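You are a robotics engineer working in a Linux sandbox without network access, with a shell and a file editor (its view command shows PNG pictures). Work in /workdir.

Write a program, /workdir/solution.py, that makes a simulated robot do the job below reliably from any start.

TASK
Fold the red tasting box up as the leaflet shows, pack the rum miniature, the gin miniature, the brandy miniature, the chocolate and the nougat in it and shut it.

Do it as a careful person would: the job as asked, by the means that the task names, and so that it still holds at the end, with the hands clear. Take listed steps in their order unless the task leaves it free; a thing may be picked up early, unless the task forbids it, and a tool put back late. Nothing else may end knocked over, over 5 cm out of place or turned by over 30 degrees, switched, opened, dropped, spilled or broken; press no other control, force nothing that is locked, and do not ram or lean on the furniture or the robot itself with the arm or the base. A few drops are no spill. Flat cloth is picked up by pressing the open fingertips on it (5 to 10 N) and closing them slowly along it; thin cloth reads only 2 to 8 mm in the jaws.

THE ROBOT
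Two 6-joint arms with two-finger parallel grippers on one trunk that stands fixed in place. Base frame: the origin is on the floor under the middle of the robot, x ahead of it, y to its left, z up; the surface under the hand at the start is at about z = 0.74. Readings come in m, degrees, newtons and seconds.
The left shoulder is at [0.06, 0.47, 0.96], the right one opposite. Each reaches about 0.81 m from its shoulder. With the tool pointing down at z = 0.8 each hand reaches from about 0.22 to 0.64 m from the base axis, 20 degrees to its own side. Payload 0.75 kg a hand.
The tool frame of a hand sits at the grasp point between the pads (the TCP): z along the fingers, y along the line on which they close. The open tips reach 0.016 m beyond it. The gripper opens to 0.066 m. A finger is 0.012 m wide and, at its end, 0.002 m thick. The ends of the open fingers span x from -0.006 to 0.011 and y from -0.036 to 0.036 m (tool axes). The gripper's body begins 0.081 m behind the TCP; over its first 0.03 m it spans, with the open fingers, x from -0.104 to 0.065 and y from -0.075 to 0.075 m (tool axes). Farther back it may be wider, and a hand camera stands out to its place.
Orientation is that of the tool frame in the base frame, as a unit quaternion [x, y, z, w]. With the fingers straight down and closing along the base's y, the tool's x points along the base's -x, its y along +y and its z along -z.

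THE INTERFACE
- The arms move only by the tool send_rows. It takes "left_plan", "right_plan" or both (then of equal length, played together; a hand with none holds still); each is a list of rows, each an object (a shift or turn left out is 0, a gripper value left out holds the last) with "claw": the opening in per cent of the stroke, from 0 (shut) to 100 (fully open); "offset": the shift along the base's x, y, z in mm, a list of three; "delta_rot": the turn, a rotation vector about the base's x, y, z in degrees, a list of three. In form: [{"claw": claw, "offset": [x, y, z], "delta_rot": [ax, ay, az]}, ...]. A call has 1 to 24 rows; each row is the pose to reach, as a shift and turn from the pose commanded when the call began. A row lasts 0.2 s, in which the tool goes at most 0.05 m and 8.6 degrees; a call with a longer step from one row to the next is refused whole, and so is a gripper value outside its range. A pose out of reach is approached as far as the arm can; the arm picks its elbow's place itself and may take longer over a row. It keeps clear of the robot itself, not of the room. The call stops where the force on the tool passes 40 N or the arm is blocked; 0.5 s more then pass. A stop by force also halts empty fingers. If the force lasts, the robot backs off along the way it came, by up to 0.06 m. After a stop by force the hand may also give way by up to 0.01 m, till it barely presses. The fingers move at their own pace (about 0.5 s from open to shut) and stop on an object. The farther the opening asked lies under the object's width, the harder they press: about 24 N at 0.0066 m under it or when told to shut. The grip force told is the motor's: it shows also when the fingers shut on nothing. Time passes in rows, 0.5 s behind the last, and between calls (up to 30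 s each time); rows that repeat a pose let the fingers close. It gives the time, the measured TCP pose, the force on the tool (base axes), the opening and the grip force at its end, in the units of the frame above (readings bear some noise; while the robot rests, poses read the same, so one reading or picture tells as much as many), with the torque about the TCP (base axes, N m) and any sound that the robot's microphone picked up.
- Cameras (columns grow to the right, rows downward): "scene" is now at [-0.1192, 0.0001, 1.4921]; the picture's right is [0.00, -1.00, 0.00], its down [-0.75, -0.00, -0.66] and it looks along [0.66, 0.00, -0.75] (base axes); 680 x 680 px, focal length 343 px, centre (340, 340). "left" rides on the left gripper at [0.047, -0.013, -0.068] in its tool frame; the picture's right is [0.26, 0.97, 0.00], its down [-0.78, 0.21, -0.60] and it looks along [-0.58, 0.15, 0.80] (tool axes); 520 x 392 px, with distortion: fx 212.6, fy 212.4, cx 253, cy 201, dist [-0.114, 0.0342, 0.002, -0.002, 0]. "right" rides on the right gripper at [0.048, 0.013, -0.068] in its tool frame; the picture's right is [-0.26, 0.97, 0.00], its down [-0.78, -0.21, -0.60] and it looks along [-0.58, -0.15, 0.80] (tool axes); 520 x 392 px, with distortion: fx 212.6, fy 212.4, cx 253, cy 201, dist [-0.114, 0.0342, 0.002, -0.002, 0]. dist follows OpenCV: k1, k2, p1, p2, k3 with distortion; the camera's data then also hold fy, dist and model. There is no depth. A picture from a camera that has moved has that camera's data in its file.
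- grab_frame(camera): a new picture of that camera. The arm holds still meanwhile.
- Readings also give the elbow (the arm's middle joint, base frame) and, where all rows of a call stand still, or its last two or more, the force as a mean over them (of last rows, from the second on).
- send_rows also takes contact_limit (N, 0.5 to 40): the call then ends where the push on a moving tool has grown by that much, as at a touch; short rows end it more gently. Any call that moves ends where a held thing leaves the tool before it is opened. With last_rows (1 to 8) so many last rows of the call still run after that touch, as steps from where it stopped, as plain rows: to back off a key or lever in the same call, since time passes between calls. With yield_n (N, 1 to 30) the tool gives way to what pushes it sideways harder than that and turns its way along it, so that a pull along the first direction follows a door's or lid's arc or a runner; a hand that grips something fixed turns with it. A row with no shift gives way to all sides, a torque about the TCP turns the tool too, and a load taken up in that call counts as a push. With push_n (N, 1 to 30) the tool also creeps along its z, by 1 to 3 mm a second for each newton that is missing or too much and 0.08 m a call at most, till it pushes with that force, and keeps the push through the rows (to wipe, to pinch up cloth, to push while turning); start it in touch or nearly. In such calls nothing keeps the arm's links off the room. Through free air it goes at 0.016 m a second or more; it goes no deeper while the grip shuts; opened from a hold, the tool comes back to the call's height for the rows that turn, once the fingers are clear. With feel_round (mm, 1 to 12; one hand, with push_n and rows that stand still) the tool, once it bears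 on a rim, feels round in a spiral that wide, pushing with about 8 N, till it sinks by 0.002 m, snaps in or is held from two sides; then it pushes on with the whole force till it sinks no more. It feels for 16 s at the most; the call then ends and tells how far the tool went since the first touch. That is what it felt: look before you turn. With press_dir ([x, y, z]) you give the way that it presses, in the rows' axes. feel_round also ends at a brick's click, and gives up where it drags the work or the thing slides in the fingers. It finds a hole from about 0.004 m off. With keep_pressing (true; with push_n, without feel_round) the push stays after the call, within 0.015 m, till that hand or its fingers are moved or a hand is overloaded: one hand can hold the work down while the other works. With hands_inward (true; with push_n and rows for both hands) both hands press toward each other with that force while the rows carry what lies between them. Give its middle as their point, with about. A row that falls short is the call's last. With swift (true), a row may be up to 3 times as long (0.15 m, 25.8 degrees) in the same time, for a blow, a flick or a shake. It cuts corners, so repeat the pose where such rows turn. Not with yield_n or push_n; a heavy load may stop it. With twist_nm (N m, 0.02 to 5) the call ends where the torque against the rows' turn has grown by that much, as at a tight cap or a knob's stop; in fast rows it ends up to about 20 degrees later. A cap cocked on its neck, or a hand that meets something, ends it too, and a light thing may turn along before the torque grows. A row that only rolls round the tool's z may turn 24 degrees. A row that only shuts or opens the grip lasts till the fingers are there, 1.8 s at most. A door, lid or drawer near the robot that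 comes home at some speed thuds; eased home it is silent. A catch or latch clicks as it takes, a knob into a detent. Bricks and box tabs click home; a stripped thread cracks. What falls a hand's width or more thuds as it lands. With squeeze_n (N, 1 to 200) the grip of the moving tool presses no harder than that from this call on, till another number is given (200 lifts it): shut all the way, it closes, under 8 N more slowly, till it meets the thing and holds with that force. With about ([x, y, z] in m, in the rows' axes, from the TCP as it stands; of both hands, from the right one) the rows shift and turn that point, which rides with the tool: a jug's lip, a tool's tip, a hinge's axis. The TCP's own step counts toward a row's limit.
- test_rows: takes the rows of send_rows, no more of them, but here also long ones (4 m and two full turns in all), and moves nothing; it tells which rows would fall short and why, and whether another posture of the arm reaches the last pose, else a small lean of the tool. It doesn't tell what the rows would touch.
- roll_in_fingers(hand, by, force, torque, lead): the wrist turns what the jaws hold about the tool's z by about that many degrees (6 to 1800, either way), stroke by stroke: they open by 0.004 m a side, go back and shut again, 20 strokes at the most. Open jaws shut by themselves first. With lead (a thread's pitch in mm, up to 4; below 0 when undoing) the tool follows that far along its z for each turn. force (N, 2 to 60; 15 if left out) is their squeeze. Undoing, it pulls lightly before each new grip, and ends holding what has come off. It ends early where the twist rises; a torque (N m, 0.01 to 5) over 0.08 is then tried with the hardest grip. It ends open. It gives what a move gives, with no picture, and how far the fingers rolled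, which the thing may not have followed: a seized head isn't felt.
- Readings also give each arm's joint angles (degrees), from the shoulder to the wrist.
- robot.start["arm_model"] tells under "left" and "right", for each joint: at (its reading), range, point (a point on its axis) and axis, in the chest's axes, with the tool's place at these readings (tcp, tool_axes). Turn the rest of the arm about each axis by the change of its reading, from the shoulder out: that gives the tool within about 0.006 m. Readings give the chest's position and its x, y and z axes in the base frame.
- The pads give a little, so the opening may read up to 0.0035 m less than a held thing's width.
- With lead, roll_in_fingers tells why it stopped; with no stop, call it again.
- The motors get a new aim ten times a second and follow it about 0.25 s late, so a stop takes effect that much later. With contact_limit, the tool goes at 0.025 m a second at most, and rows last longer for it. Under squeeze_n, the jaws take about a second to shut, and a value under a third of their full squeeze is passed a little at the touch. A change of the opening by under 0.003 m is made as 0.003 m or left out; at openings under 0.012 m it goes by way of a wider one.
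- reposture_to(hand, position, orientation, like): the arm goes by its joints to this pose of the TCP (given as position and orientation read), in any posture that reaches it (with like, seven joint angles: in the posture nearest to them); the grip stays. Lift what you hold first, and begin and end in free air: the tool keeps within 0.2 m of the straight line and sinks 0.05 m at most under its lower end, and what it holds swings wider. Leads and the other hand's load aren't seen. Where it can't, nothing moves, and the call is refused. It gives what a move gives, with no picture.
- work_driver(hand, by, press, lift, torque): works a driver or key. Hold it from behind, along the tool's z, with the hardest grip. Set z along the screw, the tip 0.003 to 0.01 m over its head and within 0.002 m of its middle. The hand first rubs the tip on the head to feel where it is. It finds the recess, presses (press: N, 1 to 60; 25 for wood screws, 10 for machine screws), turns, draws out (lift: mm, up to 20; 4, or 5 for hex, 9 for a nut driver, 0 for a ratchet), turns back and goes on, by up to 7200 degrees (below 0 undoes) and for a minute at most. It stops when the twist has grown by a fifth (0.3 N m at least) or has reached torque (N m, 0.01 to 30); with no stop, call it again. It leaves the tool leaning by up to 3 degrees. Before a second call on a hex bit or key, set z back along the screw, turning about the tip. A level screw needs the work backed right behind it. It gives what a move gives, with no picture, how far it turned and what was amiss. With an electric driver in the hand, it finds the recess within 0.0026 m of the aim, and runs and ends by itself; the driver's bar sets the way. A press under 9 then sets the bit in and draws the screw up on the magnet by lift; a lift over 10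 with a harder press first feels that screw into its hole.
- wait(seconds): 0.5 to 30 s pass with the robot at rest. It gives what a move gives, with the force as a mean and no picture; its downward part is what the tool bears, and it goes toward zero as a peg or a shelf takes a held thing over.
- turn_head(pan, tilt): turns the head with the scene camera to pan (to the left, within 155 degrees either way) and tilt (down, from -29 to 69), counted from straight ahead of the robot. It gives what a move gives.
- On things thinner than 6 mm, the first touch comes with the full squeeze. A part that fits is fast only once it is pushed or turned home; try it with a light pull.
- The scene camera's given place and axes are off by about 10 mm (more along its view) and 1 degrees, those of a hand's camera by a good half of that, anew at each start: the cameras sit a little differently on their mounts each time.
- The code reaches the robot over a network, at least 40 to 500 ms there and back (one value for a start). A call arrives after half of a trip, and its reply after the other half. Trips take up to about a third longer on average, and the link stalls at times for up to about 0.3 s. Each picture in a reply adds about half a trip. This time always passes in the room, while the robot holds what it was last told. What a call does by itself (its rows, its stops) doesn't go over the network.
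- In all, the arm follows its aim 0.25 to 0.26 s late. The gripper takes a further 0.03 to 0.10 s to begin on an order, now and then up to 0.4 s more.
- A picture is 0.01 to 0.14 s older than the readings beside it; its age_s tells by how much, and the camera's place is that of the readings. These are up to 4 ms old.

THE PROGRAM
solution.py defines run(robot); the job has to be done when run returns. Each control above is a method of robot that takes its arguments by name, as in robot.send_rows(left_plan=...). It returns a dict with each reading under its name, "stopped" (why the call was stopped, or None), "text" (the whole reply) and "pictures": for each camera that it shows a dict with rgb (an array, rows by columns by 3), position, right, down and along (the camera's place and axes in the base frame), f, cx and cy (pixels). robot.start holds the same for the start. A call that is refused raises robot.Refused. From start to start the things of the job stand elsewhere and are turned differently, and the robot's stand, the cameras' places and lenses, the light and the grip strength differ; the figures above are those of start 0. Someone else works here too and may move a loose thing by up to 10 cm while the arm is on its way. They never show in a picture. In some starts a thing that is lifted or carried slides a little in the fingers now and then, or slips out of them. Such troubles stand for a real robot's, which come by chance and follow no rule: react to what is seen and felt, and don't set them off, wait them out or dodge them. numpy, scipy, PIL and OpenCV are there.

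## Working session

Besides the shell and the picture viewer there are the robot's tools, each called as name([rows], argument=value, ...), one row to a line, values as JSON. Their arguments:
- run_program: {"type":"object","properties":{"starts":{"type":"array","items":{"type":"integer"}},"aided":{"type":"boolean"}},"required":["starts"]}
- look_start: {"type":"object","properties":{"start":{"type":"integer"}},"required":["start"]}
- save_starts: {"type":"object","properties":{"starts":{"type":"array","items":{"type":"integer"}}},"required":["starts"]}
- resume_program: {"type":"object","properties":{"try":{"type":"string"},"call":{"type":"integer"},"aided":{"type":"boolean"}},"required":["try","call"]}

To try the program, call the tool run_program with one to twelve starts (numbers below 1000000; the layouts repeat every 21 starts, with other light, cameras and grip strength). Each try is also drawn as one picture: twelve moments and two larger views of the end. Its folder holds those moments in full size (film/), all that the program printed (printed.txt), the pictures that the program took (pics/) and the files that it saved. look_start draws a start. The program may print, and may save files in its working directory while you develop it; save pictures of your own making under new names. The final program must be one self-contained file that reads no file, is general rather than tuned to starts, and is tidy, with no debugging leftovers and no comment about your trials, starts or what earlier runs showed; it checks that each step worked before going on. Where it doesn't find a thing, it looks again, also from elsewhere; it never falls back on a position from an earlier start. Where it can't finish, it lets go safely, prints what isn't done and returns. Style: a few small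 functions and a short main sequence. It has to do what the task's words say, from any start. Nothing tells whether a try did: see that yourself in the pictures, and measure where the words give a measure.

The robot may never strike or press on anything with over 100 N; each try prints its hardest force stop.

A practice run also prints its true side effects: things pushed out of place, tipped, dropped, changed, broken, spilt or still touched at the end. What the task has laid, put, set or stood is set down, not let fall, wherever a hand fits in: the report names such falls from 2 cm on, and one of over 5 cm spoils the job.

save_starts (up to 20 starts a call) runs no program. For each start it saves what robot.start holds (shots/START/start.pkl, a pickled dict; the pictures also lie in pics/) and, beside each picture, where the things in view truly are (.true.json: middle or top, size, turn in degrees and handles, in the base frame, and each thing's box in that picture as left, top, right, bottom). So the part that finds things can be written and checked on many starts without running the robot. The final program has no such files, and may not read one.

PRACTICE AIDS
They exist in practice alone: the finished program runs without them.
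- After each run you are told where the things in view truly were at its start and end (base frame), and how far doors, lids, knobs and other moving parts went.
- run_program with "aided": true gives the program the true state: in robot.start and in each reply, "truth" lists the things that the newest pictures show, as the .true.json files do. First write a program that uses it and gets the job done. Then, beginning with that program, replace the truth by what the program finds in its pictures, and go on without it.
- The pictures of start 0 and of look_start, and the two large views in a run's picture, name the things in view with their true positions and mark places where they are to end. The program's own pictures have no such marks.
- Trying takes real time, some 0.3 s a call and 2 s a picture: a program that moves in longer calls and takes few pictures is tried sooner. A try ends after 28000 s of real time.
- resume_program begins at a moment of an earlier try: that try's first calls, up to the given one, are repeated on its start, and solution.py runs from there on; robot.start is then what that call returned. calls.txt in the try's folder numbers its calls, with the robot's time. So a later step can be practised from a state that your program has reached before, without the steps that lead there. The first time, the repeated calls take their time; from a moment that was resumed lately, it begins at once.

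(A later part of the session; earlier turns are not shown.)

```bash
cd /workdir && cat src/d_fold.py
```

```text
# ------------------------------------------------------------------------------------------------ folding
Crease = namedtuple("Crease", "at out facing width")
GRIP_REACH = 20


def clear_view(rig, but=None, height=110):
    for arm in rig.arms:
        if arm is not but:
            arm.step_aside(height)


def drag_path(rig, arm, goal):
    """The path of a shut hand that presses on the box and drags it to a goal, its fingers trailing where there is room."""
    poses = [lying(*state) for state in np.linspace(rig.box[:3], goal, 9)]

    def option(across, along, lean):
        points = [origin + axes @ [across, along, BOARD] for origin, axes in poses]
        force = 8 * (points[-1] - points[0]) / (np.linalg.norm(points[-1] - points[0]) + 3) - 13 * UP
        hand = frame(leaning(-X, lean), x=arm.side * Y)
        aims = [tip_aim(point, axes @ hand, force=force)._replace(on_box=False) for point, (_, axes) in zip(points, poses)]
        return min(arm.room(*aims), 12) + 0.2 * lean - 0.01 * abs(across), aims

    inside = 5 if 20 < rig.angle("front") < 80 else -35
    alongs = (inside + 250,) if arm is rig.left else (inside, -150) if rig.angle("inner") < 5 else (inside,)
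    return max((option(across, along, lean) for along in alongs for across in (0, -30, 30, -62, 62) for lean in (0, 20)),
               key=lambda o: o[0])[1]


def bring(rig, x, y, mm=12, degrees=4):
    """Slides the box under the fingertips to a place, square to the robot."""
    for tries in range(8):
        if near(rig.box, (x, y, 0), mm, degrees):
            return
        before, mm = rig.box[:3].copy(), min(mm, 14)
        paths = {arm: drag_path(rig, arm, before + (1.05 + 0.15 * tries) * ([x, y, 0] - before)) for arm in rig.arms}
        rooms = {arm: arm.room(*path) for arm, path in paths.items()}
        paths = {arm: path for arm, path in paths.items() if rooms[arm] >= min(0, max(rooms.values()))}
        for arm in rig.arms:
            arm.travel(shifted(paths[arm][0], 65 * UP)) if arm in paths else arm.step_aside()
        rig.follow()
        if near(rig.box, before, 8, 4):
            with suppress(Halted):
                rig.move({arm: [shifted(path[0], 4 * UP), shifted(path[0], 3 * UP), path[0]] for arm, path in paths.items()})
                rig.move({arm: path + path[-1:] * 2 for arm, path in paths.items()}, step=12, push_n=11, press_dir=[0, 0, -1])
            rig.move({arm: [shifted(arm.here(), 3 * UP), shifted(arm.here(), 65 * UP)] for arm in paths}, step=15)
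            rig.follow()
    raise Failed("the box won't slide to its place")


def straddle(crease, inset, tilt, opening, rise=0.0, press=0.0, shove=0.0, twist=0.0):
    """The hand across a crease: one fingertip on the board inset from it, the hand's body tilted inward."""
    axes = frame(leaning(crease.out, tilt), x=crease.facing)
    return tip_aim(crease.at - inset * crease.out + UP * (BOARD / 2 + rise + 2.4 * sind(tilt)), axes, opening,
                   -np.sign(axes[:, 1] @ crease.out), -press * UP - shove * crease.out, twist * np.cross(crease.out, UP))


def pinch(crease, angle, press, twist=0.0):
    """The shut hand over the edge of a panel that stands at angle, pressing its crease down."""
    along = crease.out * cosd(angle) + UP * sind(angle)
    return tip_aim(crease.at + GRIP_REACH * along, frame(-along, x=crease.facing), force=-press * UP,
                   twist=np.cross(twist * crease.out + GRIP_REACH * press * along, UP))


def crease_of(arm, name, along):
    """The crease of a panel that lies flat, at a point along it, with the hand turned the easier way round."""
    _, at, out, outline = PANELS[name]
    run, width = np.abs(np.cross(out, UP)), ((outline - at) @ out).max()
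    return max((Crease(at + along * run + BOARD / 2 * UP, out, s * run, width) for s in (1, -1)),
               key=lambda crease: arm.room(*[straddle(crease, 0, tilt, OPEN) for tilt in (0, 25, 48)]))


def prise(rig, arm, crease, angle):
    """Pins the board beside a crease with one fingertip and levers the panel's edge up with the other."""
    opening, tilt = 9 + crease.width * cosd(angle), -3 if angle < 6 else 0
    wide = min(OPEN, opening + 10 * (angle > 6))
    arm.go(straddle(crease, 5, 0, wide, 25))
    arm.settle(straddle(crease, 5, tilt / 2, wide, 4))
    down = straddle(crease, 5, tilt, opening, press=20, shove=2)
    down = down._replace(load=down.load * [1, 1, 1, 0.6, 0.6, 0.6])
    arm.work(down, down, *opened(down, 0), squeeze_n=13)
    for tilt in (14, 28, 42):
        arm.work(*opened(straddle(crease, 0, tilt, arm.width, press=21, shove=5, twist=250), 0, 1), swing=2.5)
        if arm.grip < 4 or arm.width < 8:
            return
    rig.wait(3)


def astride(arm, crease, angle):
    """Lowers the open fingers on either side of a raised panel."""
    reach = crease.width * cosd(angle)
    opening, inset = min(OPEN, 16 + abs(reach)), 6 + max(0, -reach) - 12 * max(0, cosd(angle))
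    arm.go(straddle(crease, inset, 0, opening, 55))
    arm.settle(straddle(crease, inset, 0, opening, GRIP_REACH * sind(angle) - 1.5), 1.2)


def overbend(rig, arm, crease, angle, seconds, peak):
    """Takes a raised panel by its faces and holds it bent far over, so that it springs back to nearly upright."""
    astride(arm, crease, angle)
    arm.work(*opened(arm.aim, 0), squeeze_n=200)
    arm.work(pinch(crease, 90, 4, 100), *[pinch(crease, a, 7, 200) for a in (105, 120, peak)], swing=4)
    rig.wait(seconds)
    arm.work(pinch(crease, 115, 4), pinch(crease, 92, 2))


def fold_up(rig, arm, name, along, station, enough, seconds, peak=137):
    """Raises a flat panel, with the box at a station, till it stays at least at the angle enough."""
    for _ in range(12):
        if rig.angle(name) > enough:
            return
        bring(rig, *station, 5)
        clear_view(rig, arm)
        crease = crease_of(arm, name, along)
        hover = straddle(crease, 5, 0, 50, 58)
        if np.linalg.norm(rig.in_room(hover).place - arm.aim.place) > 30:
            arm.travel(hover)
            rig.follow(arm)
        if not near(rig.box, (*station[:2], 0), station[2] + 5, 7):
            continue
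        bending = rig.angle(name) > 27
        with suppress(Halted):
            overbend(rig, arm, crease, rig.angle(name), seconds, peak) if bending else prise(rig, arm, crease, rig.angle(name))
        arm.let_go(40 if bending else OPEN, 45)
        arm.travel(hover)
        rig.expect({name: peak - 57 if bending else 22}, 25)
        rig.follow(arm)
    raise Failed(f"the {name} won't stay up")


def hold_down(arm, point, axes, opening, newtons):
    press = tip_aim(np.array(point, float), axes, opening, force=-newtons * UP)
    arm.travel(shifted(press, 80 * UP))
    arm.go(shifted(press, 4 * UP))
    arm.work(press)


def fold_sides(rig):
    fold_up(rig, rig.right, "near side", -20, (430, -118, 15), 72, 15)
    fold_up(rig, rig.right, "far side", -30, (335, -100, 25), 72, 15)


def on_ear(side, end, flip, angle, opening, rise=0.0, off=0.0):
    """The hand over the top edge of an ear that has swung in by angle."""
    along = np.array([-side * sind(angle), end * cosd(angle), 0])
    return tip_aim([side * (101.5 + off), end * 73.5, 32 + rise] + 35 * along, frame(-UP, x=flip * along), opening)


def fold_ear(rig, arm, side, end, start):
    """Grips an ear that stands at about start and swings it in, well past square; false if it wasn't held throughout."""
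    flip = max((1, -1), key=lambda f: arm.room(*[on_ear(side, end, f, a, 0) for a in range(0, 151, 15)]))
    arm.travel(on_ear(side, end, flip, start, 34, 45, 5))
    rig.follow(arm)
    try:
        arm.settle(on_ear(side, end, flip, start, 34, 24, 5), 2)
        arm.work(on_ear(side, end, flip, start, 34, 0, 5), step=8)
        arm.work(*opened(arm.aim, 0), squeeze_n=20)
        held = arm.width > 1
        if held:
            arm.work(*[on_ear(side, end, flip, a, 0) for a in np.linspace(start + 10, 150, 8)], swing=7)
            rig.wait(5)
            held = arm.width > 1
            arm.work(*[on_ear(side, end, flip, a, 0) for a in (130, 110, 90)], swing=7)
    except Halted:
        held = False
    arm.let_go(30, 55)
    return held


def fold_ears(rig):
    bring(rig, 364, 4)
    for arm, holder, end, word, along in ((rig.right, rig.left, -1, "front", 200), (rig.left, rig.right, 1, "back", -150)):
        arm.step_aside()
        hold_down(holder, (10, along, BOARD), frame(-UP, x=holder.side * Y), OPEN, 12)
        for side, tag in ((1, "far"), (-1, "near")):
            name = f"{tag} {word} ear"
            if rig.angle(name) < 60 and not any(fold_ear(rig, arm, side, end, start) for start in (0, 0, 45, 75, 20)):
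                raise Failed(f"the {name} won't fold")
            rig.expect({name: 86}, 5)
        holder.let_go()
    clear_view(rig)
    rig.follow()


def at_front(x, u, z, lean, opening, finger, force=(0, 0)):
    """A fingertip u inside the front crease and z over it; finger 1 is the one toward the lid."""
    return tip_aim(np.array([x, u - 76.5, z + BOARD / 2]), frame(leaning(Y, lean), x=-X), opening, finger, (0, *force))


def fork(upper, lower, force):
    """The two fingertips at two points (u, z) about the front wall."""
    gap = np.subtract(upper, lower)
    return at_front(60, *upper, np.degrees(np.arctan2(gap[1], gap[0])), np.hypot(*gap), 1, force)


def raise_front(rig, arm):
    """Lifts the front wall by the bent inner wall, far enough for a finger to get under it."""
    flat, start = crease_of(arm, "inner", 0), rig.angle("front")

    def ridge(angle):
        return flat._replace(at=flat.at + 54.5 * ((1 - cosd(angle)) * Y + sind(angle) * UP))

    arm.travel(straddle(ridge(start), 0, 0, 44, 55), 135)
    astride(arm, ridge(start), start + rig.angle("inner"))
    arm.work(*opened(pinch(ridge(start), 90, 0), 0), step=4, squeeze_n=200)
    arm.work(*[pinch(ridge(a), 100, -7 * cosd(a)) for a in np.linspace(start, 68, 6)], step=6)
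    rig.wait(3)
    arm.work(pinch(ridge(38), 95, 0), step=6)
    arm.let_go(30, 45)


def roll_over(arm, holder):
    """Pushes the front wall nearly upright with one finger and rolls the inner wall over the ears with the other."""
    arm.travel(at_front(60, -115, 50, 60, 42, -1), 135)
    arm.go(at_front(60, -100, 16, 60, 42, -1), at_front(60, -80, 15, 60, 42, -1), step=20)
    arm.work(*[at_front(60, u, z, lean, 42, -1, force) for u, z, lean, force in (
        (-52, 15, 60, (1, 0)), (-36, 21, 62, (3, 0)), (-26, 28, 64, (4, 1)), (-17, 33, 65, (5, 1)))], step=6)
    for upper, lower, force in (((14, 66), (-12, 34), (4, -3)), ((28, 54), (-10, 33), (2, -7)), ((28, 38), (-9, 28), (-2, -7))):
        arm.work(fork(upper, lower, force), step=6)
    holder.let_go(0, 100)
    holder.go(shifted(holder.aim, 100 * Y))
    holder.travel(shifted(on_ridge(rise=45), [-20, 190, 0]))


def on_ridge(newtons=0, rise=0):
    return tip_aim(np.array([-72, -72, 54 + rise]), frame(leaning(X - 0.2 * Y, 11), x=Y), force=newtons * (0.06 * Y - UP))


def pinch_wall(arm):
    """Closes the fingers on the rolled wall, turning with the inner wall so that they don't have to slide on it."""
    arm.work(fork((29, 25), (-5, 12), (0, -4)), step=4)
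    for upper in ((24, 22), (20, 18), (15, 14), (10, 12)):
        arm.work(*opened(fork(upper, (-3, 12), (0, -9)), 0, 4), step=2, swing=2, squeeze_n=200)
    arm.work(*opened(fork((10, 12), (-3, 12), (0, -3)), 0, 6), squeeze_n=5)


def press_tabs(rig, arm, presser, newtons):
    """Presses on the pinched wall's ridge while the fingers stroke it down, and then with both hands."""
    presser.go(shifted(on_ridge(rise=35), [-20, 50, 0]))
    rig.expect({"front": 90, "rim": 55, "inner": 122}, 2)
    rig.follow(presser, 20)
    presser.settle(on_ridge(rise=20), 2)
    presser.settle(on_ridge(rise=7))
    presser.work(*[on_ridge(newtons * share) for share in (0.2, 0.4, 0.55, 0.7, 0.8, 0.9, 0.95, 1, 1, 1)])
    rig.wait(4)
    arm.work(at_front(60, 3.5, 7, 0, 0, 0, (0, -12)), step=2, squeeze_n=7)
    arm.work(*opened(at_front(60, 4, 14, 0, 0, 0), 26), squeeze_n=200)
    arm.work(at_front(60, 4, 62, 0, 26, 0), *opened(at_front(60, 4, 62, 0, 0, 0), 3))
    arm.settle(at_front(60, 4, 58, 0, 3, 0))
    arm.work(*[at_front(60, 4, 50, 0, 3, 0, (0, -f)) for f in (5, 12, 18, 20)], step=4)
    rig.wait(3)


def latch(rig, arm, presser):
    """Presses ever harder till the tabs click; the first press may do no more than break the rim's crease in."""
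    clicks = rig.clicks
    for newtons in (26, 29, 31):
        with suppress(Halted):
            pinch_wall(arm)
            press_tabs(rig, arm, presser, newtons)
        arm.let_go(OPEN, 20)
        presser.work(on_ridge(rise=10), shifted(on_ridge(rise=45), [-20, 190, 0]))
        if rig.clicks > clicks:
            return True
        arm.work(fork((45, 55), (-15, 50), (0, 0)), fork((38, 30), (-12, 20), (0, 0)), step=10)
    return False


def fold_front(rig):
    arm, holder, station = rig.right, rig.left, (368, 15)
    fold_up(rig, arm, "inner", 0, (360, 4, 18), 45, 8, 128)
    for _ in range(3):
        bring(rig, *station)
        try:
            hold_down(holder, (0, 15, BOARD), frame(leaning(-Y, 30), x=-Y), 40, 13)
            rig.follow(slack=40)
            if rig.angle("front") < 28:
                raise_front(rig, arm)
            roll_over(arm, holder)
            rig.expect({name: 89 for name in BOX_STATE if name.endswith(("side", "ear"))}, 2)
            latched = latch(rig, arm, holder)
        except Failed:
            latched = False
            holder.let_go()
        arm.let_go()
        clear_view(rig, height=150)
        rig.expect({"inner": 92, "rim": 88, "front": 90} if latched else {"inner": 75, "rim": 20, "front": 45}, 2 if latched else 20)
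        rig.follow()
        if latched:
            return
    raise Failed("the inner wall's tabs won't click into their slots")


def crease_wings_and_flap(rig):
    for name, along, station in (("far wing", 10, (360, 15, 30)), ("flap", 0, (365, 10, 35)), ("near wing", 10, (442, 15, 16))):
        fold_up(rig, rig.left, name, along, station, 70, 8)


def lid_point(back, lid, r, off=0.0, x=0.0):
    """A point r from the lid's crease and off outside its middle plane, the lid's direction and its outward normal."""
    wall, along, outward = (Y * cosd(a) + UP * sind(a) for a in (back, back + lid, back + lid - 90))
    return [x, 76.5, BOARD / 2] + 47.5 * wall + r * along + off * outward, along, outward


def on_wing(flip, back, opening, rise=0.0, pull=0.0, lid=0.0):
    """The fingers on the near wing's faces, which pivots in them as the back wall rises."""
    point, along, outward = lid_point(back, lid, 105, 0, -97.3)
    up, slant = -outward * sind(81) - X * cosd(81), 90 - 0.67 * back - lid
    behind = cosd(slant) * along + sind(slant) * up
    return tip_aim(point + 25 * up + rise * behind, frame(-behind, y=flip * np.cross(along, up)), opening, force=pull * along)


def raise_back(rig):
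    """Lifts the lid by its near wing, keeping it taut so that the back wall's crease takes the whole bend."""
    arm, holder = rig.left, rig.right
    bring(rig, 385, 15)
    for _ in range(3):
        start = rig.angle("back")
        flip = max((1, -1), key=lambda f: arm.room(*[on_wing(f, a, 0) for a in (0, 45, 90)]))
        arm.travel(on_wing(flip, start, 30, 50), 110 + 2 * start)
        hold_down(holder, (20, 10, BOARD), frame(leaning(Y, 20), x=Y), 40, 12)
        rig.follow(arm, 40)
        with suppress(Halted):
            arm.settle(on_wing(flip, start, 30), 2)
            arm.work(*opened(arm.aim, 0, 5), squeeze_n=16)
            arm.work(*[on_wing(flip, a, 0, pull=3) for a in np.linspace(start, 90, 10)], on_wing(flip, 90, 0, pull=3, lid=3), step=15)
            rig.wait(5)
            arm.work(*[on_wing(flip, a, 0) for a in (80, 70, 60, 50)], step=15)
        arm.work(*opened(arm.aim, 25), arm.reachable(shifted(arm.aim._replace(opening=25), -50 * arm.aim.axes[:, 2])), step=15, squeeze_n=200)
        arm.step_aside(230)
        holder.let_go(40)
        holder.step_aside()
        rig.expect({"back": 42}, 25)
        rig.expect({"lid": 1}, 2)
        rig.follow()
        if rig.angle("back") > 30:
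            return
    raise Failed("the back wall won't stay up")
```

```bash
cd /workdir && cat src/e_pack.py; cat mk; cat t5; cat pic_at.py; ls runs/084_start33 runs/084_start33/pics
```

```text
# ------------------------------------------------------------------------------------------------ packing
# A spot is (x, y, yaw, z) of an item's underside. A route gives the spots that it may end at, whether they are in the
# box's frame, the way in as (y, z) offsets from the spot, the grip's place along the item, and how far the jaws may roll.
Route = namedtuple("Route", "goals on_box way grip rolls", defaults=(0, (0,)))


def bottle_route(x):
    """Cap to the back: the foot touches the front wall and backs off, which leaves the flap its gap."""
    return Route([(x, -14.5, 90, BOARD)], True, ((4.5, 57), (4.5, 5), (-9.5, 3), (-2.5, 3)))


def sweet_route(side):
    """Behind the caps and down along the back ear, with the fingers beside that ear's end."""
    return Route([(47.5 * side, 53.5, 90 - 90 * side, BOARD)], True, ((-8.5, 57), (-8.5, 24), (2.5, 22), (1.5, 4)), -24)


INTO_BOX = {"rum miniature": bottle_route(54), "gin miniature": bottle_route(-54), "brandy miniature": bottle_route(0),
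            "chocolate": sweet_route(1), "nougat": sweet_route(-1)}
TO_OTHER_HAND = Route([(0, -14, 90, BOARD + 20)], True, ((0, 37),))


def axis_points(spot):
    return spot[:2] + np.outer([-30, 0, 30], [cosd(spot[2]), sind(spot[2])])


def survey(rig, names):
    """Looks for items with the scene camera, and for those it doesn't show well with the hands' cameras."""
    clear_view(rig, height=230)
    sure = dict.fromkeys(names, 0.7)
    for arm, x in ((None, 0), (rig.left, 450), (rig.right, 450), (rig.left, 350), (rig.right, 350), (None, 0)):
        if arm:
            arm.travel(Aim(np.array([x, 330 * arm.side, 280]), frame(leaning(-X, 30), x=-X), OPEN, on_box=False), 230)
        pic, _ = rig.look(arm)
        for name in names:
            if sure[name] < 1:
                spot, merit = search_item(pic, ITEMS[name])
                if merit > sure[name]:
                    rig.spots[name], sure[name] = spot, merit
        clear_view(rig, height=230)
        if all(merit >= 1 for merit in sure.values()):
            return
    if min(sure.values()) == 0.7:
        raise Failed(f"the {min(sure, key=sure.get)} isn't to be seen")


def sight(rig, arm, name, spot):
    """Where a hand's camera shows an item that should be near a spot; in the box it may lie on another."""
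    pic, _ = rig.look(arm)

    def match(spot):
        for slack, yaws, cell in ((32, np.arange(-32, 33, 4), 2), (5, np.arange(-4, 5), 1)):
            spot, score = match_item(pic, arm.table, ITEMS[name], spot, slack, yaws, cell, (arm.here()[:2], arm.width))
        return spot, score

    in_box = rig.angle("back") > 20 and near(spot, rig.box, 125, 360)
    spot, score = max((match(np.r_[spot[:3], z]) for z in ((BOARD, BOARD + 20) if in_box else (0,))), key=lambda m: m[1])
    if score < 0.7:
        raise Failed(f"the {name} isn't where it was")
    return spot


def holding(grasp, spot, offset=(0, 0), on_box=False):
    """The aim of a hand that has an item at a spot, or off it by (y, z)."""
    return placed(grasp, lying(*np.add(spot, [0, offset[0], 0, offset[1]])))._replace(on_box=on_box)


def goal_in_room(rig, route, goal):
    origin, axes = lying(*rig.box[:3] * route.on_box)
    return np.r_[(origin + axes @ [*goal[:2], 0])[:2], goal[2] + rig.box[2] * route.on_box, goal[3]]


def plan_carry(arm, item, spot, route):
    """The grasp (in the item's frame), the item's spot and the goal that leave the arm room enough with the least lean."""
    def option(source, goal, flip, pitch, roll):
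        grasp = tip_aim(np.array([item.middle + route.grip, 0, 6 + 22 * abs(sind(roll))]),
                        turn(roll * X) @ frame(leaning(X, pitch), x=flip * X), item.width + 22)
        room = min(arm.room(holding(grasp, source), holding(grasp, source, (0, 55))),
                   arm.room(*[holding(grasp, goal, offset, route.on_box) for offset in route.way]))
        return min(room, 15) + 0.01 * room - 0.3 * abs(pitch) - 0.5 * abs(roll), grasp, source, goal

    return max((option(spot + [0, 0, yaw, 0], goal, flip, pitch, roll) for yaw in item.symmetry for goal in route.goals
                for flip in (1, -1) for pitch in (0, -12, 12, -24, 24) for roll in route.rolls), key=lambda o: o[0])[1:]


def check_held(arm, name):
    if abs(arm.width - ITEMS[name].width + 1) > 6:
        raise Failed(f"the {name} isn't in the fingers")


def lift(arm, name, grasp, spot):
    arm.settle(holding(grasp, spot, (0, 24)), 2)
    arm.settle(holding(grasp, spot))
    arm.work(*opened(arm.aim, 0, 6), squeeze_n=ITEMS[name].squeeze)
    check_held(arm, name)
    arm.go(shifted(arm.aim, 20 * UP), step=12)
    check_held(arm, name)


def take(rig, arm, name, route, height):
    """Lifts an item after a look from just above it; gives the grasp and the goal that go together."""
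    for _ in range(3):
        grasp, planned, goal = plan_carry(arm, ITEMS[name], rig.spots[name], route)
        arm.travel(holding(grasp, planned, (0, 55)), height)
        rig.spots[name] = sight(rig, arm, name, planned)
        if near(rig.spots[name], planned, 12, 12):
            break
    lift(arm, name, grasp, rig.spots[name])
    return grasp._replace(opening=0), goal


def put(rig, arm, name, route, grasp, goal):
    """Brings a held item in along its route, lets go and looks where it lies."""
    check_held(arm, name)
    if route.on_box:
        rig.follow(arm, 40)
    for offset in route.way:
        arm.settle(holding(grasp, goal, offset, route.on_box))
        check_held(arm, name)
    arm.work(holding(grasp, goal, (route.way[-1][0], -1.5), route.on_box), step=4)
    arm.work(*opened(arm.aim, ITEMS[name].width + 7))
    arm.work(shifted(arm.aim, 55 * UP), step=10, squeeze_n=200)
    arm.work(*opened(arm.aim, 60, 2))
    if route.on_box:
        rig.follow(slack=40)
    rig.spots[name] = sight(rig, arm, name, goal_in_room(rig, route, goal))


def carry(rig, arm, name, route):
    """Takes an item along a route, as low as the box allows, and anew where it ends amiss; false if that went wrong."""
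    clearance = 28 if not route.on_box else 64 if arm is rig.right else 192 * sind(rig.angle("back")) + 48
    clear_view(rig, arm, 230)
    with suppress(Failed):
        grasp, goal = take(rig, arm, name, route, max(110, clearance + 50))
        arm.travel(holding(grasp, goal, route.way[0], route.on_box), grasp.place[2] + clearance, step=20)
        for mm in (4.5, 5.5, 8, 8):
            put(rig, arm, name, route, grasp, goal)
            if near(rig.spots[name], goal_in_room(rig, route, goal), mm, 10) and rig.spots[name][3] == goal[3]:
                return True
            lift(arm, name, grasp._replace(opening=ITEMS[name].width + 8), rig.spots[name])
            arm.go(shifted(arm.aim, (route.way[0][1] - 20) * UP), step=12)
    set_down(arm)
    survey(rig, [name])
    return False


def set_down(arm):
    """Lowers what a hand still holds till it bears on something, and lets go."""
    if arm.grip > 3 and arm.width > 20 and arm.aim.opening < 10:
        with suppress(Halted):
            arm.work(shifted(arm.here(), (18 - arm.here().place[2]) * UP), step=5, contact_limit=5)
    arm.let_go()


def out_of_the_way(spot):
    return abs(spot[1]) > 412 and 305 < spot[0] < 585


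def parking_spots(rig, name):
    """A free place beside the work, on the item's side, either way round."""
    spot = rig.spots[name]
    others = np.vstack([axis_points(s) for other, s in rig.spots.items() if other != name])
    board = np.vstack([RIMS[k][0] @ axes.T + origin for k, (origin, axes) in panel_poses(rig.box).items()])[:, :2]

    def merit(place):
        gaps = [np.linalg.norm(axis_points(place)[:, None] - points, axis=2).min() for points in (others, board)]
        return min(gaps[0] - 72, gaps[1] - 45, 0) - 0.02 * place[0] - 0.1 * abs(place[1])

    place = max((np.array([x, y * np.sign(spot[1]), 90, 0]) for x in range(325, 576, 10) for y in (425, 445)), key=merit)
    return [place, place + [0, 0, 180, 0]]


def clear_table(rig):
    """Puts the items that lie where the box is to be folded to the sides of the table."""
    survey(rig, ITEMS)
    for _ in range(12):
        loose = [name for name, spot in rig.spots.items() if not out_of_the_way(spot)]
        if not loose:
            clear_view(rig)
            return rig.follow()
        name = max(loose, key=lambda name: abs(rig.spots[name][1]))
        arm = rig.left if rig.spots[name][1] > 0 else rig.right
        carry(rig, arm, name, Route(parking_spots(rig, name), False, ((0, 20),), 0, (0, -14, 14)))
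    raise Failed("the items can't be moved out of the way")


def pack_item(rig, name):
    """Only the hand on the lid's side reaches the sweets' places; the other passes them on by way of the middle bottle."""
    sweet = ITEMS[name].solids is CARTON
    for _ in range(5):
        arm = rig.left if rig.spots[name][1] > (-50 if sweet else 50) else rig.right
        if sweet and arm is rig.right:
            carry(rig, arm, name, TO_OTHER_HAND)
        elif carry(rig, arm, name, INTO_BOX[name]):
            return
    raise Failed(f"the {name} won't go into the box")


def pack(rig):
    loose = [name for name in INTO_BOX if rig.spots[name][3] != BOARD]
    survey(rig, loose)
    for name in loose:
        pack_item(rig, name)
    clear_view(rig, height=230)
    rig.follow()


# ------------------------------------------------------------------------------------------------ shutting
def on_lid(back, lid, lean, r, opening=OPEN, roll=30, off=1.5, push=3, inward=0):
    """One fingertip on the lid's outside; the other hangs beside the lid's near edge, over the wing there."""
    point, _, outward = lid_point(back, lid, r, off, -52)
    across, ahead = X * cosd(roll) + outward * sind(roll), leaning(-Y, lean)
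    return tip_aim(point, frame(ahead - X * (ahead @ across) / across[0], y=across), opening, 1, inward * X - push * outward)


def on_far_wing(lid, x, push=0.0):
    return tip_aim(lid_point(90, lid, 105, -27, x)[0], frame(leaning(Y, 50), x=Y), force=-push * X)


def on_corner(lid, flap, r=20, gap=0.0, down=0.0, inward=0.0, tilt=None, opening=None):
    """One fingertip on the lid and the other on the flap, r from the crease between them."""
    edge, along, outward = lid_point(90, lid, 144.3, 0, 30)
    hang, ahead = along * cosd(flap) - outward * sind(flap), outward * cosd(flap) + along * sind(flap)
    top, low = edge - 22 * along + (1.5 + gap) * outward, edge + r * hang + (1.5 + gap) * ahead
    across = unit(top - low) if tilt is None else Y * cosd(tilt) + UP * sind(tilt)
    return tip_aim(top, frame(np.cross(across, X), x=-X), opening or np.linalg.norm(top - low), 1, inward * Y - down * outward)


def behind_back(gap=0.0, push=0.0):
    return tip_aim(np.array([30, 83 + gap, 36]), frame(leaning(-Y, 25), x=-Y), 50, force=-push * Y)


def swing_lid_over(rig):
    """The right hand holds the box by the middle bottle while the left pushes the lid up and over."""
    back = rig.angle("back")
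    hold_down(rig.right, (0, -25, BOARD + 20), frame(leaning(Y, 40), x=Y), 0, 10)
    lean = min(72, 110 - back)
    behind = on_lid(back, 0, lean, 150, roll=0, off=45, push=0)
    rig.left.travel(shifted(behind, [0, 30, 70]), 230)
    rig.left.go(behind)
    rig.left.settle(on_lid(back, 0, lean, 92, roll=0, off=12, push=0), 2)
    rig.left.work(*[on_lid(*pose, roll=0) for pose in ((back + 6, 0, lean, 94), (max(60, back + 9), 3, 64, 100), (75, 6, 52, 107),
                                                       (88, 10, 38, 113), (90, 22, 22, 116))], on_lid(90, 24, 10, 115), step=12)
    here = rig.right.here()
    rig.right.work(shifted(here, 4 * UP), shifted(here, [0, -40, 50]), shifted(here, [0, -120, 60]))


def lid_under(rig, arm):
    """The lid's angle, from the place of the fingertip that bears on it."""
    here, (origin, axes) = arm.here(), lying(*rig.box[:3])
    _, y, z = (here.place + here.axes @ (TIP + Y * arm.width / 2) - origin) @ axes
    return np.degrees(np.arctan2(76.5 - y, z - 50))


def tuck_wings(rig):
    """Both wings are pressed inward together while the lid sinks till they are between the walls; true if it did."""
    left, right = rig.left, rig.right
    left.work(on_lid(90, 32, 10, 112), step=12)
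    rig.expect({"back": 90, "lid": 33, "near wing": 88}, 3)
    rig.follow(slack=40)
    beside = on_far_wing(32, 122)
    right.travel(shifted(beside, -80 * beside.axes[:, 2]))
    right.settle(beside, 2)
    for lid, rows in ((32, 4), (40, 1), (48, 1), (56, 1)):
        rig.move({left: [on_lid(90, lid, 10, 112, 48, inward=2)] * rows, right: [on_far_wing(lid, 99, 2.5)]}, step=6)
    beside = on_far_wing(56, 122)
    rig.move({left: [on_lid(90, 56, 10, 112)] * 3, right: [beside, shifted(beside, -80 * beside.axes[:, 2])]})
    rig.expect({"back": 90, "lid": 56, "near wing": 90, "far wing": 87}, 3)
    rig.follow(slack=40)
    return lid_under(rig, left) > 49


def hand_lid_over(rig):
    """The right hand takes the lid by its corner, and the left goes behind the back wall."""
    left, right = rig.left, rig.right
    ready = on_corner(56, 81, gap=6)
    right.travel(shifted(ready, -60 * ready.axes[:, 2]))
    right.settle(ready, 2)
    right.work(on_corner(58, 78, down=2), step=4)
    left.work(shifted(left.here(), [0, 30, 40]))
    left.travel(shifted(behind_back(30), 80 * UP))
    left.go(behind_back(20))
    rig.follow(slack=40)
    left.settle(behind_back(4), 2)
    left.work(behind_back())


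def tuck_flap(rig):
    """Bends the flap in behind the front wall and presses the lid down; true if it went home."""
    left, right = rig.left, rig.right
    right.work(on_corner(64, 81, down=2), step=6)
    rig.move({right: [on_corner(66, 117, down=2, inward=4)] * 4, left: [behind_back(push=4)]}, step=4)
    right.work(*[on_corner(lid, flap, 18, down=3, inward=4) for lid, flap in ((71, 117), (76, 113), (79, 106))], step=4)
    rig.move({right: [on_corner(80, 95, down=4, tilt=15, opening=35), on_corner(80, 95, down=4, tilt=0, opening=45)],
              left: [behind_back()]}, step=4)
    right.work(*[on_corner(lid, 90, down=f, tilt=0, opening=45) for lid, f in ((85, 5), (90, 6), (90, 11))], step=4)
    rig.wait(3)
    if lid_under(rig, right) > 87:
        return True
    right.work(on_corner(62, 81, tilt=0, opening=45), on_corner(60, 70, gap=2), step=6)
    return False


def shut(rig):
    for _ in range(3):
        home = False
        with suppress(Failed):
            swing_lid_over(rig)
            if any(tuck_wings(rig) for _ in range(3)):
                hand_lid_over(rig)
                home = any(tuck_flap(rig) for _ in range(3))
                rig.left.work(behind_back(30), shifted(behind_back(120), 100 * UP))
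        rig.right.let_go(45)
        rig.left.let_go()
        clear_view(rig, height=150 if home else 250)
        rig.expect({"back": 90, "flap": 88} if home else {"flap": 81, "near wing": 81, "far wing": 81}, 3)
        rig.expect({"lid": 90} if home else {"lid": 25, "back": 45}, 25)
        rig.follow()
        if home and rig.angle("lid") > 84:
            return
    raise Failed("the lid won't shut with its wings and flap inside")


# ------------------------------------------------------------------------------------------------ the job
STEPS = (("look the blank over", calibrate), ("make room", clear_table), ("fold the sides up", fold_sides),
         ("fold the ears in", fold_ears), ("roll the front wall over", fold_front),
         ("crease the wings and the flap", crease_wings_and_flap), ("raise the back wall", raise_back),
         ("pack the box", pack), ("shut the box", shut))


def withdraw(rig):
    for arm in rig.arms:
        with suppress(Failed, rig.robot.Refused):
            set_down(arm)
    for arm in rig.arms:
        with suppress(Failed, rig.robot.Refused):
            arm.step_aside(230)


def attempt(rig, step):
    """Does a step, and if that fails, once more from where things then stand."""
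    try:
        step(rig)
    except (Failed, rig.robot.Refused):
        withdraw(rig)
        rig.follow()
        step(rig)


def run(robot):
    rig, todo = None, list(STEPS)
    try:
        rig = Rig(robot)
        while todo:
            attempt(rig, todo[0][1])
            todo.pop(0)
        print("The box is folded, packed and shut.")
    except (Failed, robot.Refused) as trouble:
        if rig:
            withdraw(rig)
        print(f"Stopped: {trouble}. Not done: {', '.join(job for job, _ in todo)}.")
#!/bin/sh
# ./mk [python lines appended] builds the dev version; ./mk final builds the clean one
cd /workdir
cat src/a_base.py src/b_see.py src/c_rig.py src/d_fold.py src/e_pack.py > solution.py
if [ "$1" != final ]; then cat src/dev.py >> solution.py; for l in "$@"; do echo "$l" >> solution.py; done; fi
python3 -m py_compile solution.py
#!/bin/sh
FIT=1 ./tr $1 $2 $3 | grep -vE "^[0-9]+ (travel|let_go|settle|astride|hold_down|bring)" | sed -E 's/ nbe[0-9/]+//; s/ fbe[0-9/]+//; s/ w0.0 g[0-9]+//; s/roll_over/ro/; s/raise_front/rf/; s/ stopped in row ([0-9]+) \((.)[a-z]* hand\)(.{30}).*/ STOP r\1 \2\3/; s/ hand out of reach.*/ OOR/' | cut -c1-170
"""pic_at(run, n): the program's pictures grabbed at about dev call n -> list of paths"""
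import glob
def grabs(run):
    calls=[l.split() for l in open(run+'/calls.txt')]; g=[int(c[0]) for c in calls if c[-1]=='grab_frame']
    pics=[p for p in sorted(glob.glob(run+'/pics/*.png'),key=lambda p:int(p.split('/')[-1].split('_')[0])) if not p.split('/')[-1].startswith('000_')]
    return dict(zip(g,pics))
if __name__=='__main__':
    import sys,cv2,numpy as np
    ims=[]
    for a in sys.argv[1:]:
        r,n=a.split(':'); G=grabs('runs/'+r); p=G[min(G,key=lambda g:abs(g-int(n)))]; print(a,p); im=cv2.imread(p)
        ims.append(cv2.resize(im[170:470,140:540],(520,392)) if 'scene' in p else im[::-1,::-1])
    ims+=[ims[0]*0]*(-len(ims)%3 if len(ims)>3 else 0)
    cv2.imwrite('v/a.png',np.vstack([np.hstack(ims[i:i+3]) for i in range(0,len(ims),3)]))
runs/084_start33:
0003_s.jpg
0005_s.jpg
0006_L.jpg
0008_L.jpg
0010_L.jpg
0013_L.jpg
0015_L.jpg
0018_L.jpg
0026_s.jpg
0027_s.jpg
0029_s.jpg
0030_L.jpg
0032_L.jpg
0034_L.jpg
0037_L.jpg
0039_L.jpg
0042_L.jpg
calls.txt
ck0.pkl
film
film.png
log.pkl
pics
printed.txt
solution.py
trace.txt

runs/084_start33/pics:
000_left.json
000_left.png
000_right.json
000_right.png
000_scene.json
000_scene.png
004_scene.json
004_scene.png
006_scene.json
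006_scene.png
007_left.json
007_left.png
010_left.json
010_left.png
012_left.json
012_left.png
016_left.json
016_left.png
019_left.json
019_left.png
023_left.json
023_left.png
033_scene.json
033_scene.png
034_scene.json
034_scene.png
036_scene.json
036_scene.png
037_left.json
037_left.png
040_left.json
040_left.png
042_left.json
042_left.png
046_left.json
046_left.png
049_left.json
049_left.png
053_left.json
053_left.png
```

```bash
cd /workdir && grep -E "FIT|FAIL" runs/084_start33/trace.txt | cut -c1-220; python3 -c "
import cv2,numpy as np
r='runs/084_start33/'
n=['0003_s','0006_L','0008_L','0010_L','0013_L','0015_L','0018_L','0030_L','0042_L']
ims=[cv2.resize(cv2.imread(r+k+'.jpg'),(520,392)) for k in n]
cv2.imwrite('v/a.png',np.vstack([np.hstack(ims[i:i+3]) for i in range(0,9,3)]))"
```

```text
3 FIT s 316/318 box [372.9  11.5 -13.1] err [ 2.9  7.5 -0.1]  [ 0.7  0.4 -4.3 -0.4  0.3  0. ]
5 FIT s 315/317 box [372.6  11.4 -13.1] err [ 2.6  7.4 -0.1]  [ 0.7  0.5 -3.9 -0.4  0.3  0. ]
6 FIT L 263/266 box [370.2   4.1 -13.1] err [ 0.2  0.1 -0.1]  [-0.   0.7  0.6  1.6 -2.4 -2.6  0.3  1.  -2. ]
8 FIT L 80/130 box [369.6   6.8 -13.4] err [-0.4  2.8 -0.4]  [-0.4  0.5  0.8  1.6 -2.3 -3.4  0.5  0.3 -2.5]
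10 FIT L 168/196 box [371.4   5.  -13.5] err [ 1.4  1.  -0.5]  [-0.4  0.9 -0.4  1.6 -1.7 -3.5  0.5  0.7 -5.3]
13 FIT L 163/186 box [372.1   5.5 -13.7] err [ 2.1  1.5 -0.7]  [-0.5  1.1 -0.3  2.  -1.7 -4.  -0.7 -0.1 -3.6]
15 FIT L 221/226 box [372.    5.4 -13.5] err [ 2.   1.4 -0.5]  [-0.4  1.  -0.3  1.8 -1.6 -3.7 -0.8  0.3 -3.6]
18 FIT L 29/83 box [371.8   5.9 -13.5] err [ 1.8  1.9 -0.5]  [-0.5  0.9 -0.1  1.9 -1.5 -3.7 -1.1  0.4 -4.5]
19 FAILED calibrate<attempt the left hand's views of the blank don't agree
26 FIT s 317/317 box [371.8   5.8 -13.5] err [ 1.8  1.8 -0.5]  [-0.3 -1.7 -4.1 -0.4  0.3 -0.4]
27 FIT s 317/318 box [372.8  12.  -13.2] err [ 2.8  8.  -0.2]  [ 1.1  0.6 -4.  -0.3  0.3  0. ]
29 FIT s 312/315 box [372.7  12.1 -13.2] err [ 2.7  8.1 -0.2]  [ 1.1  0.6 -4.  -0.3  0.3  0. ]
30 FIT L 262/262 box [370.3   4.3 -13.1] err [ 0.3  0.3 -0.1]  [-0.   0.7  0.6  1.6 -2.4 -2.7  0.3  1.  -2. ]
32 FIT L 82/128 box [369.6   7.  -13.4] err [-0.4  3.  -0.4]  [-0.3  0.4  1.   1.5 -2.5 -3.3  0.5  0.5 -2.5]
34 FIT L 165/192 box [372.1   4.7 -13.5] err [ 2.1  0.7 -0.5]  [-0.4  1.  -0.5  1.6 -1.7 -3.4  0.6  0.7 -5.3]
37 FIT L 163/186 box [372.7   5.4 -13.7] err [ 2.7  1.4 -0.7]  [-0.5  1.2 -0.4  2.  -1.7 -4.  -0.7 -0.2 -3.4]
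39 FIT L 213/217 box [372.6   5.4 -13.6] err [ 2.6  1.4 -0.6]  [-0.4  1.  -0.4  1.7 -1.6 -3.7 -0.8  0.4 -3.5]
42 FIT L 29/80 box [372.3   5.8 -13.5] err [ 2.3  1.8 -0.5]  [-0.5  0.9 -0.2  1.9 -1.5 -3.7 -1.1  0.6 -4.5]
43 FAILED calibrate<attempt the left hand's views of the blank don't agree
```

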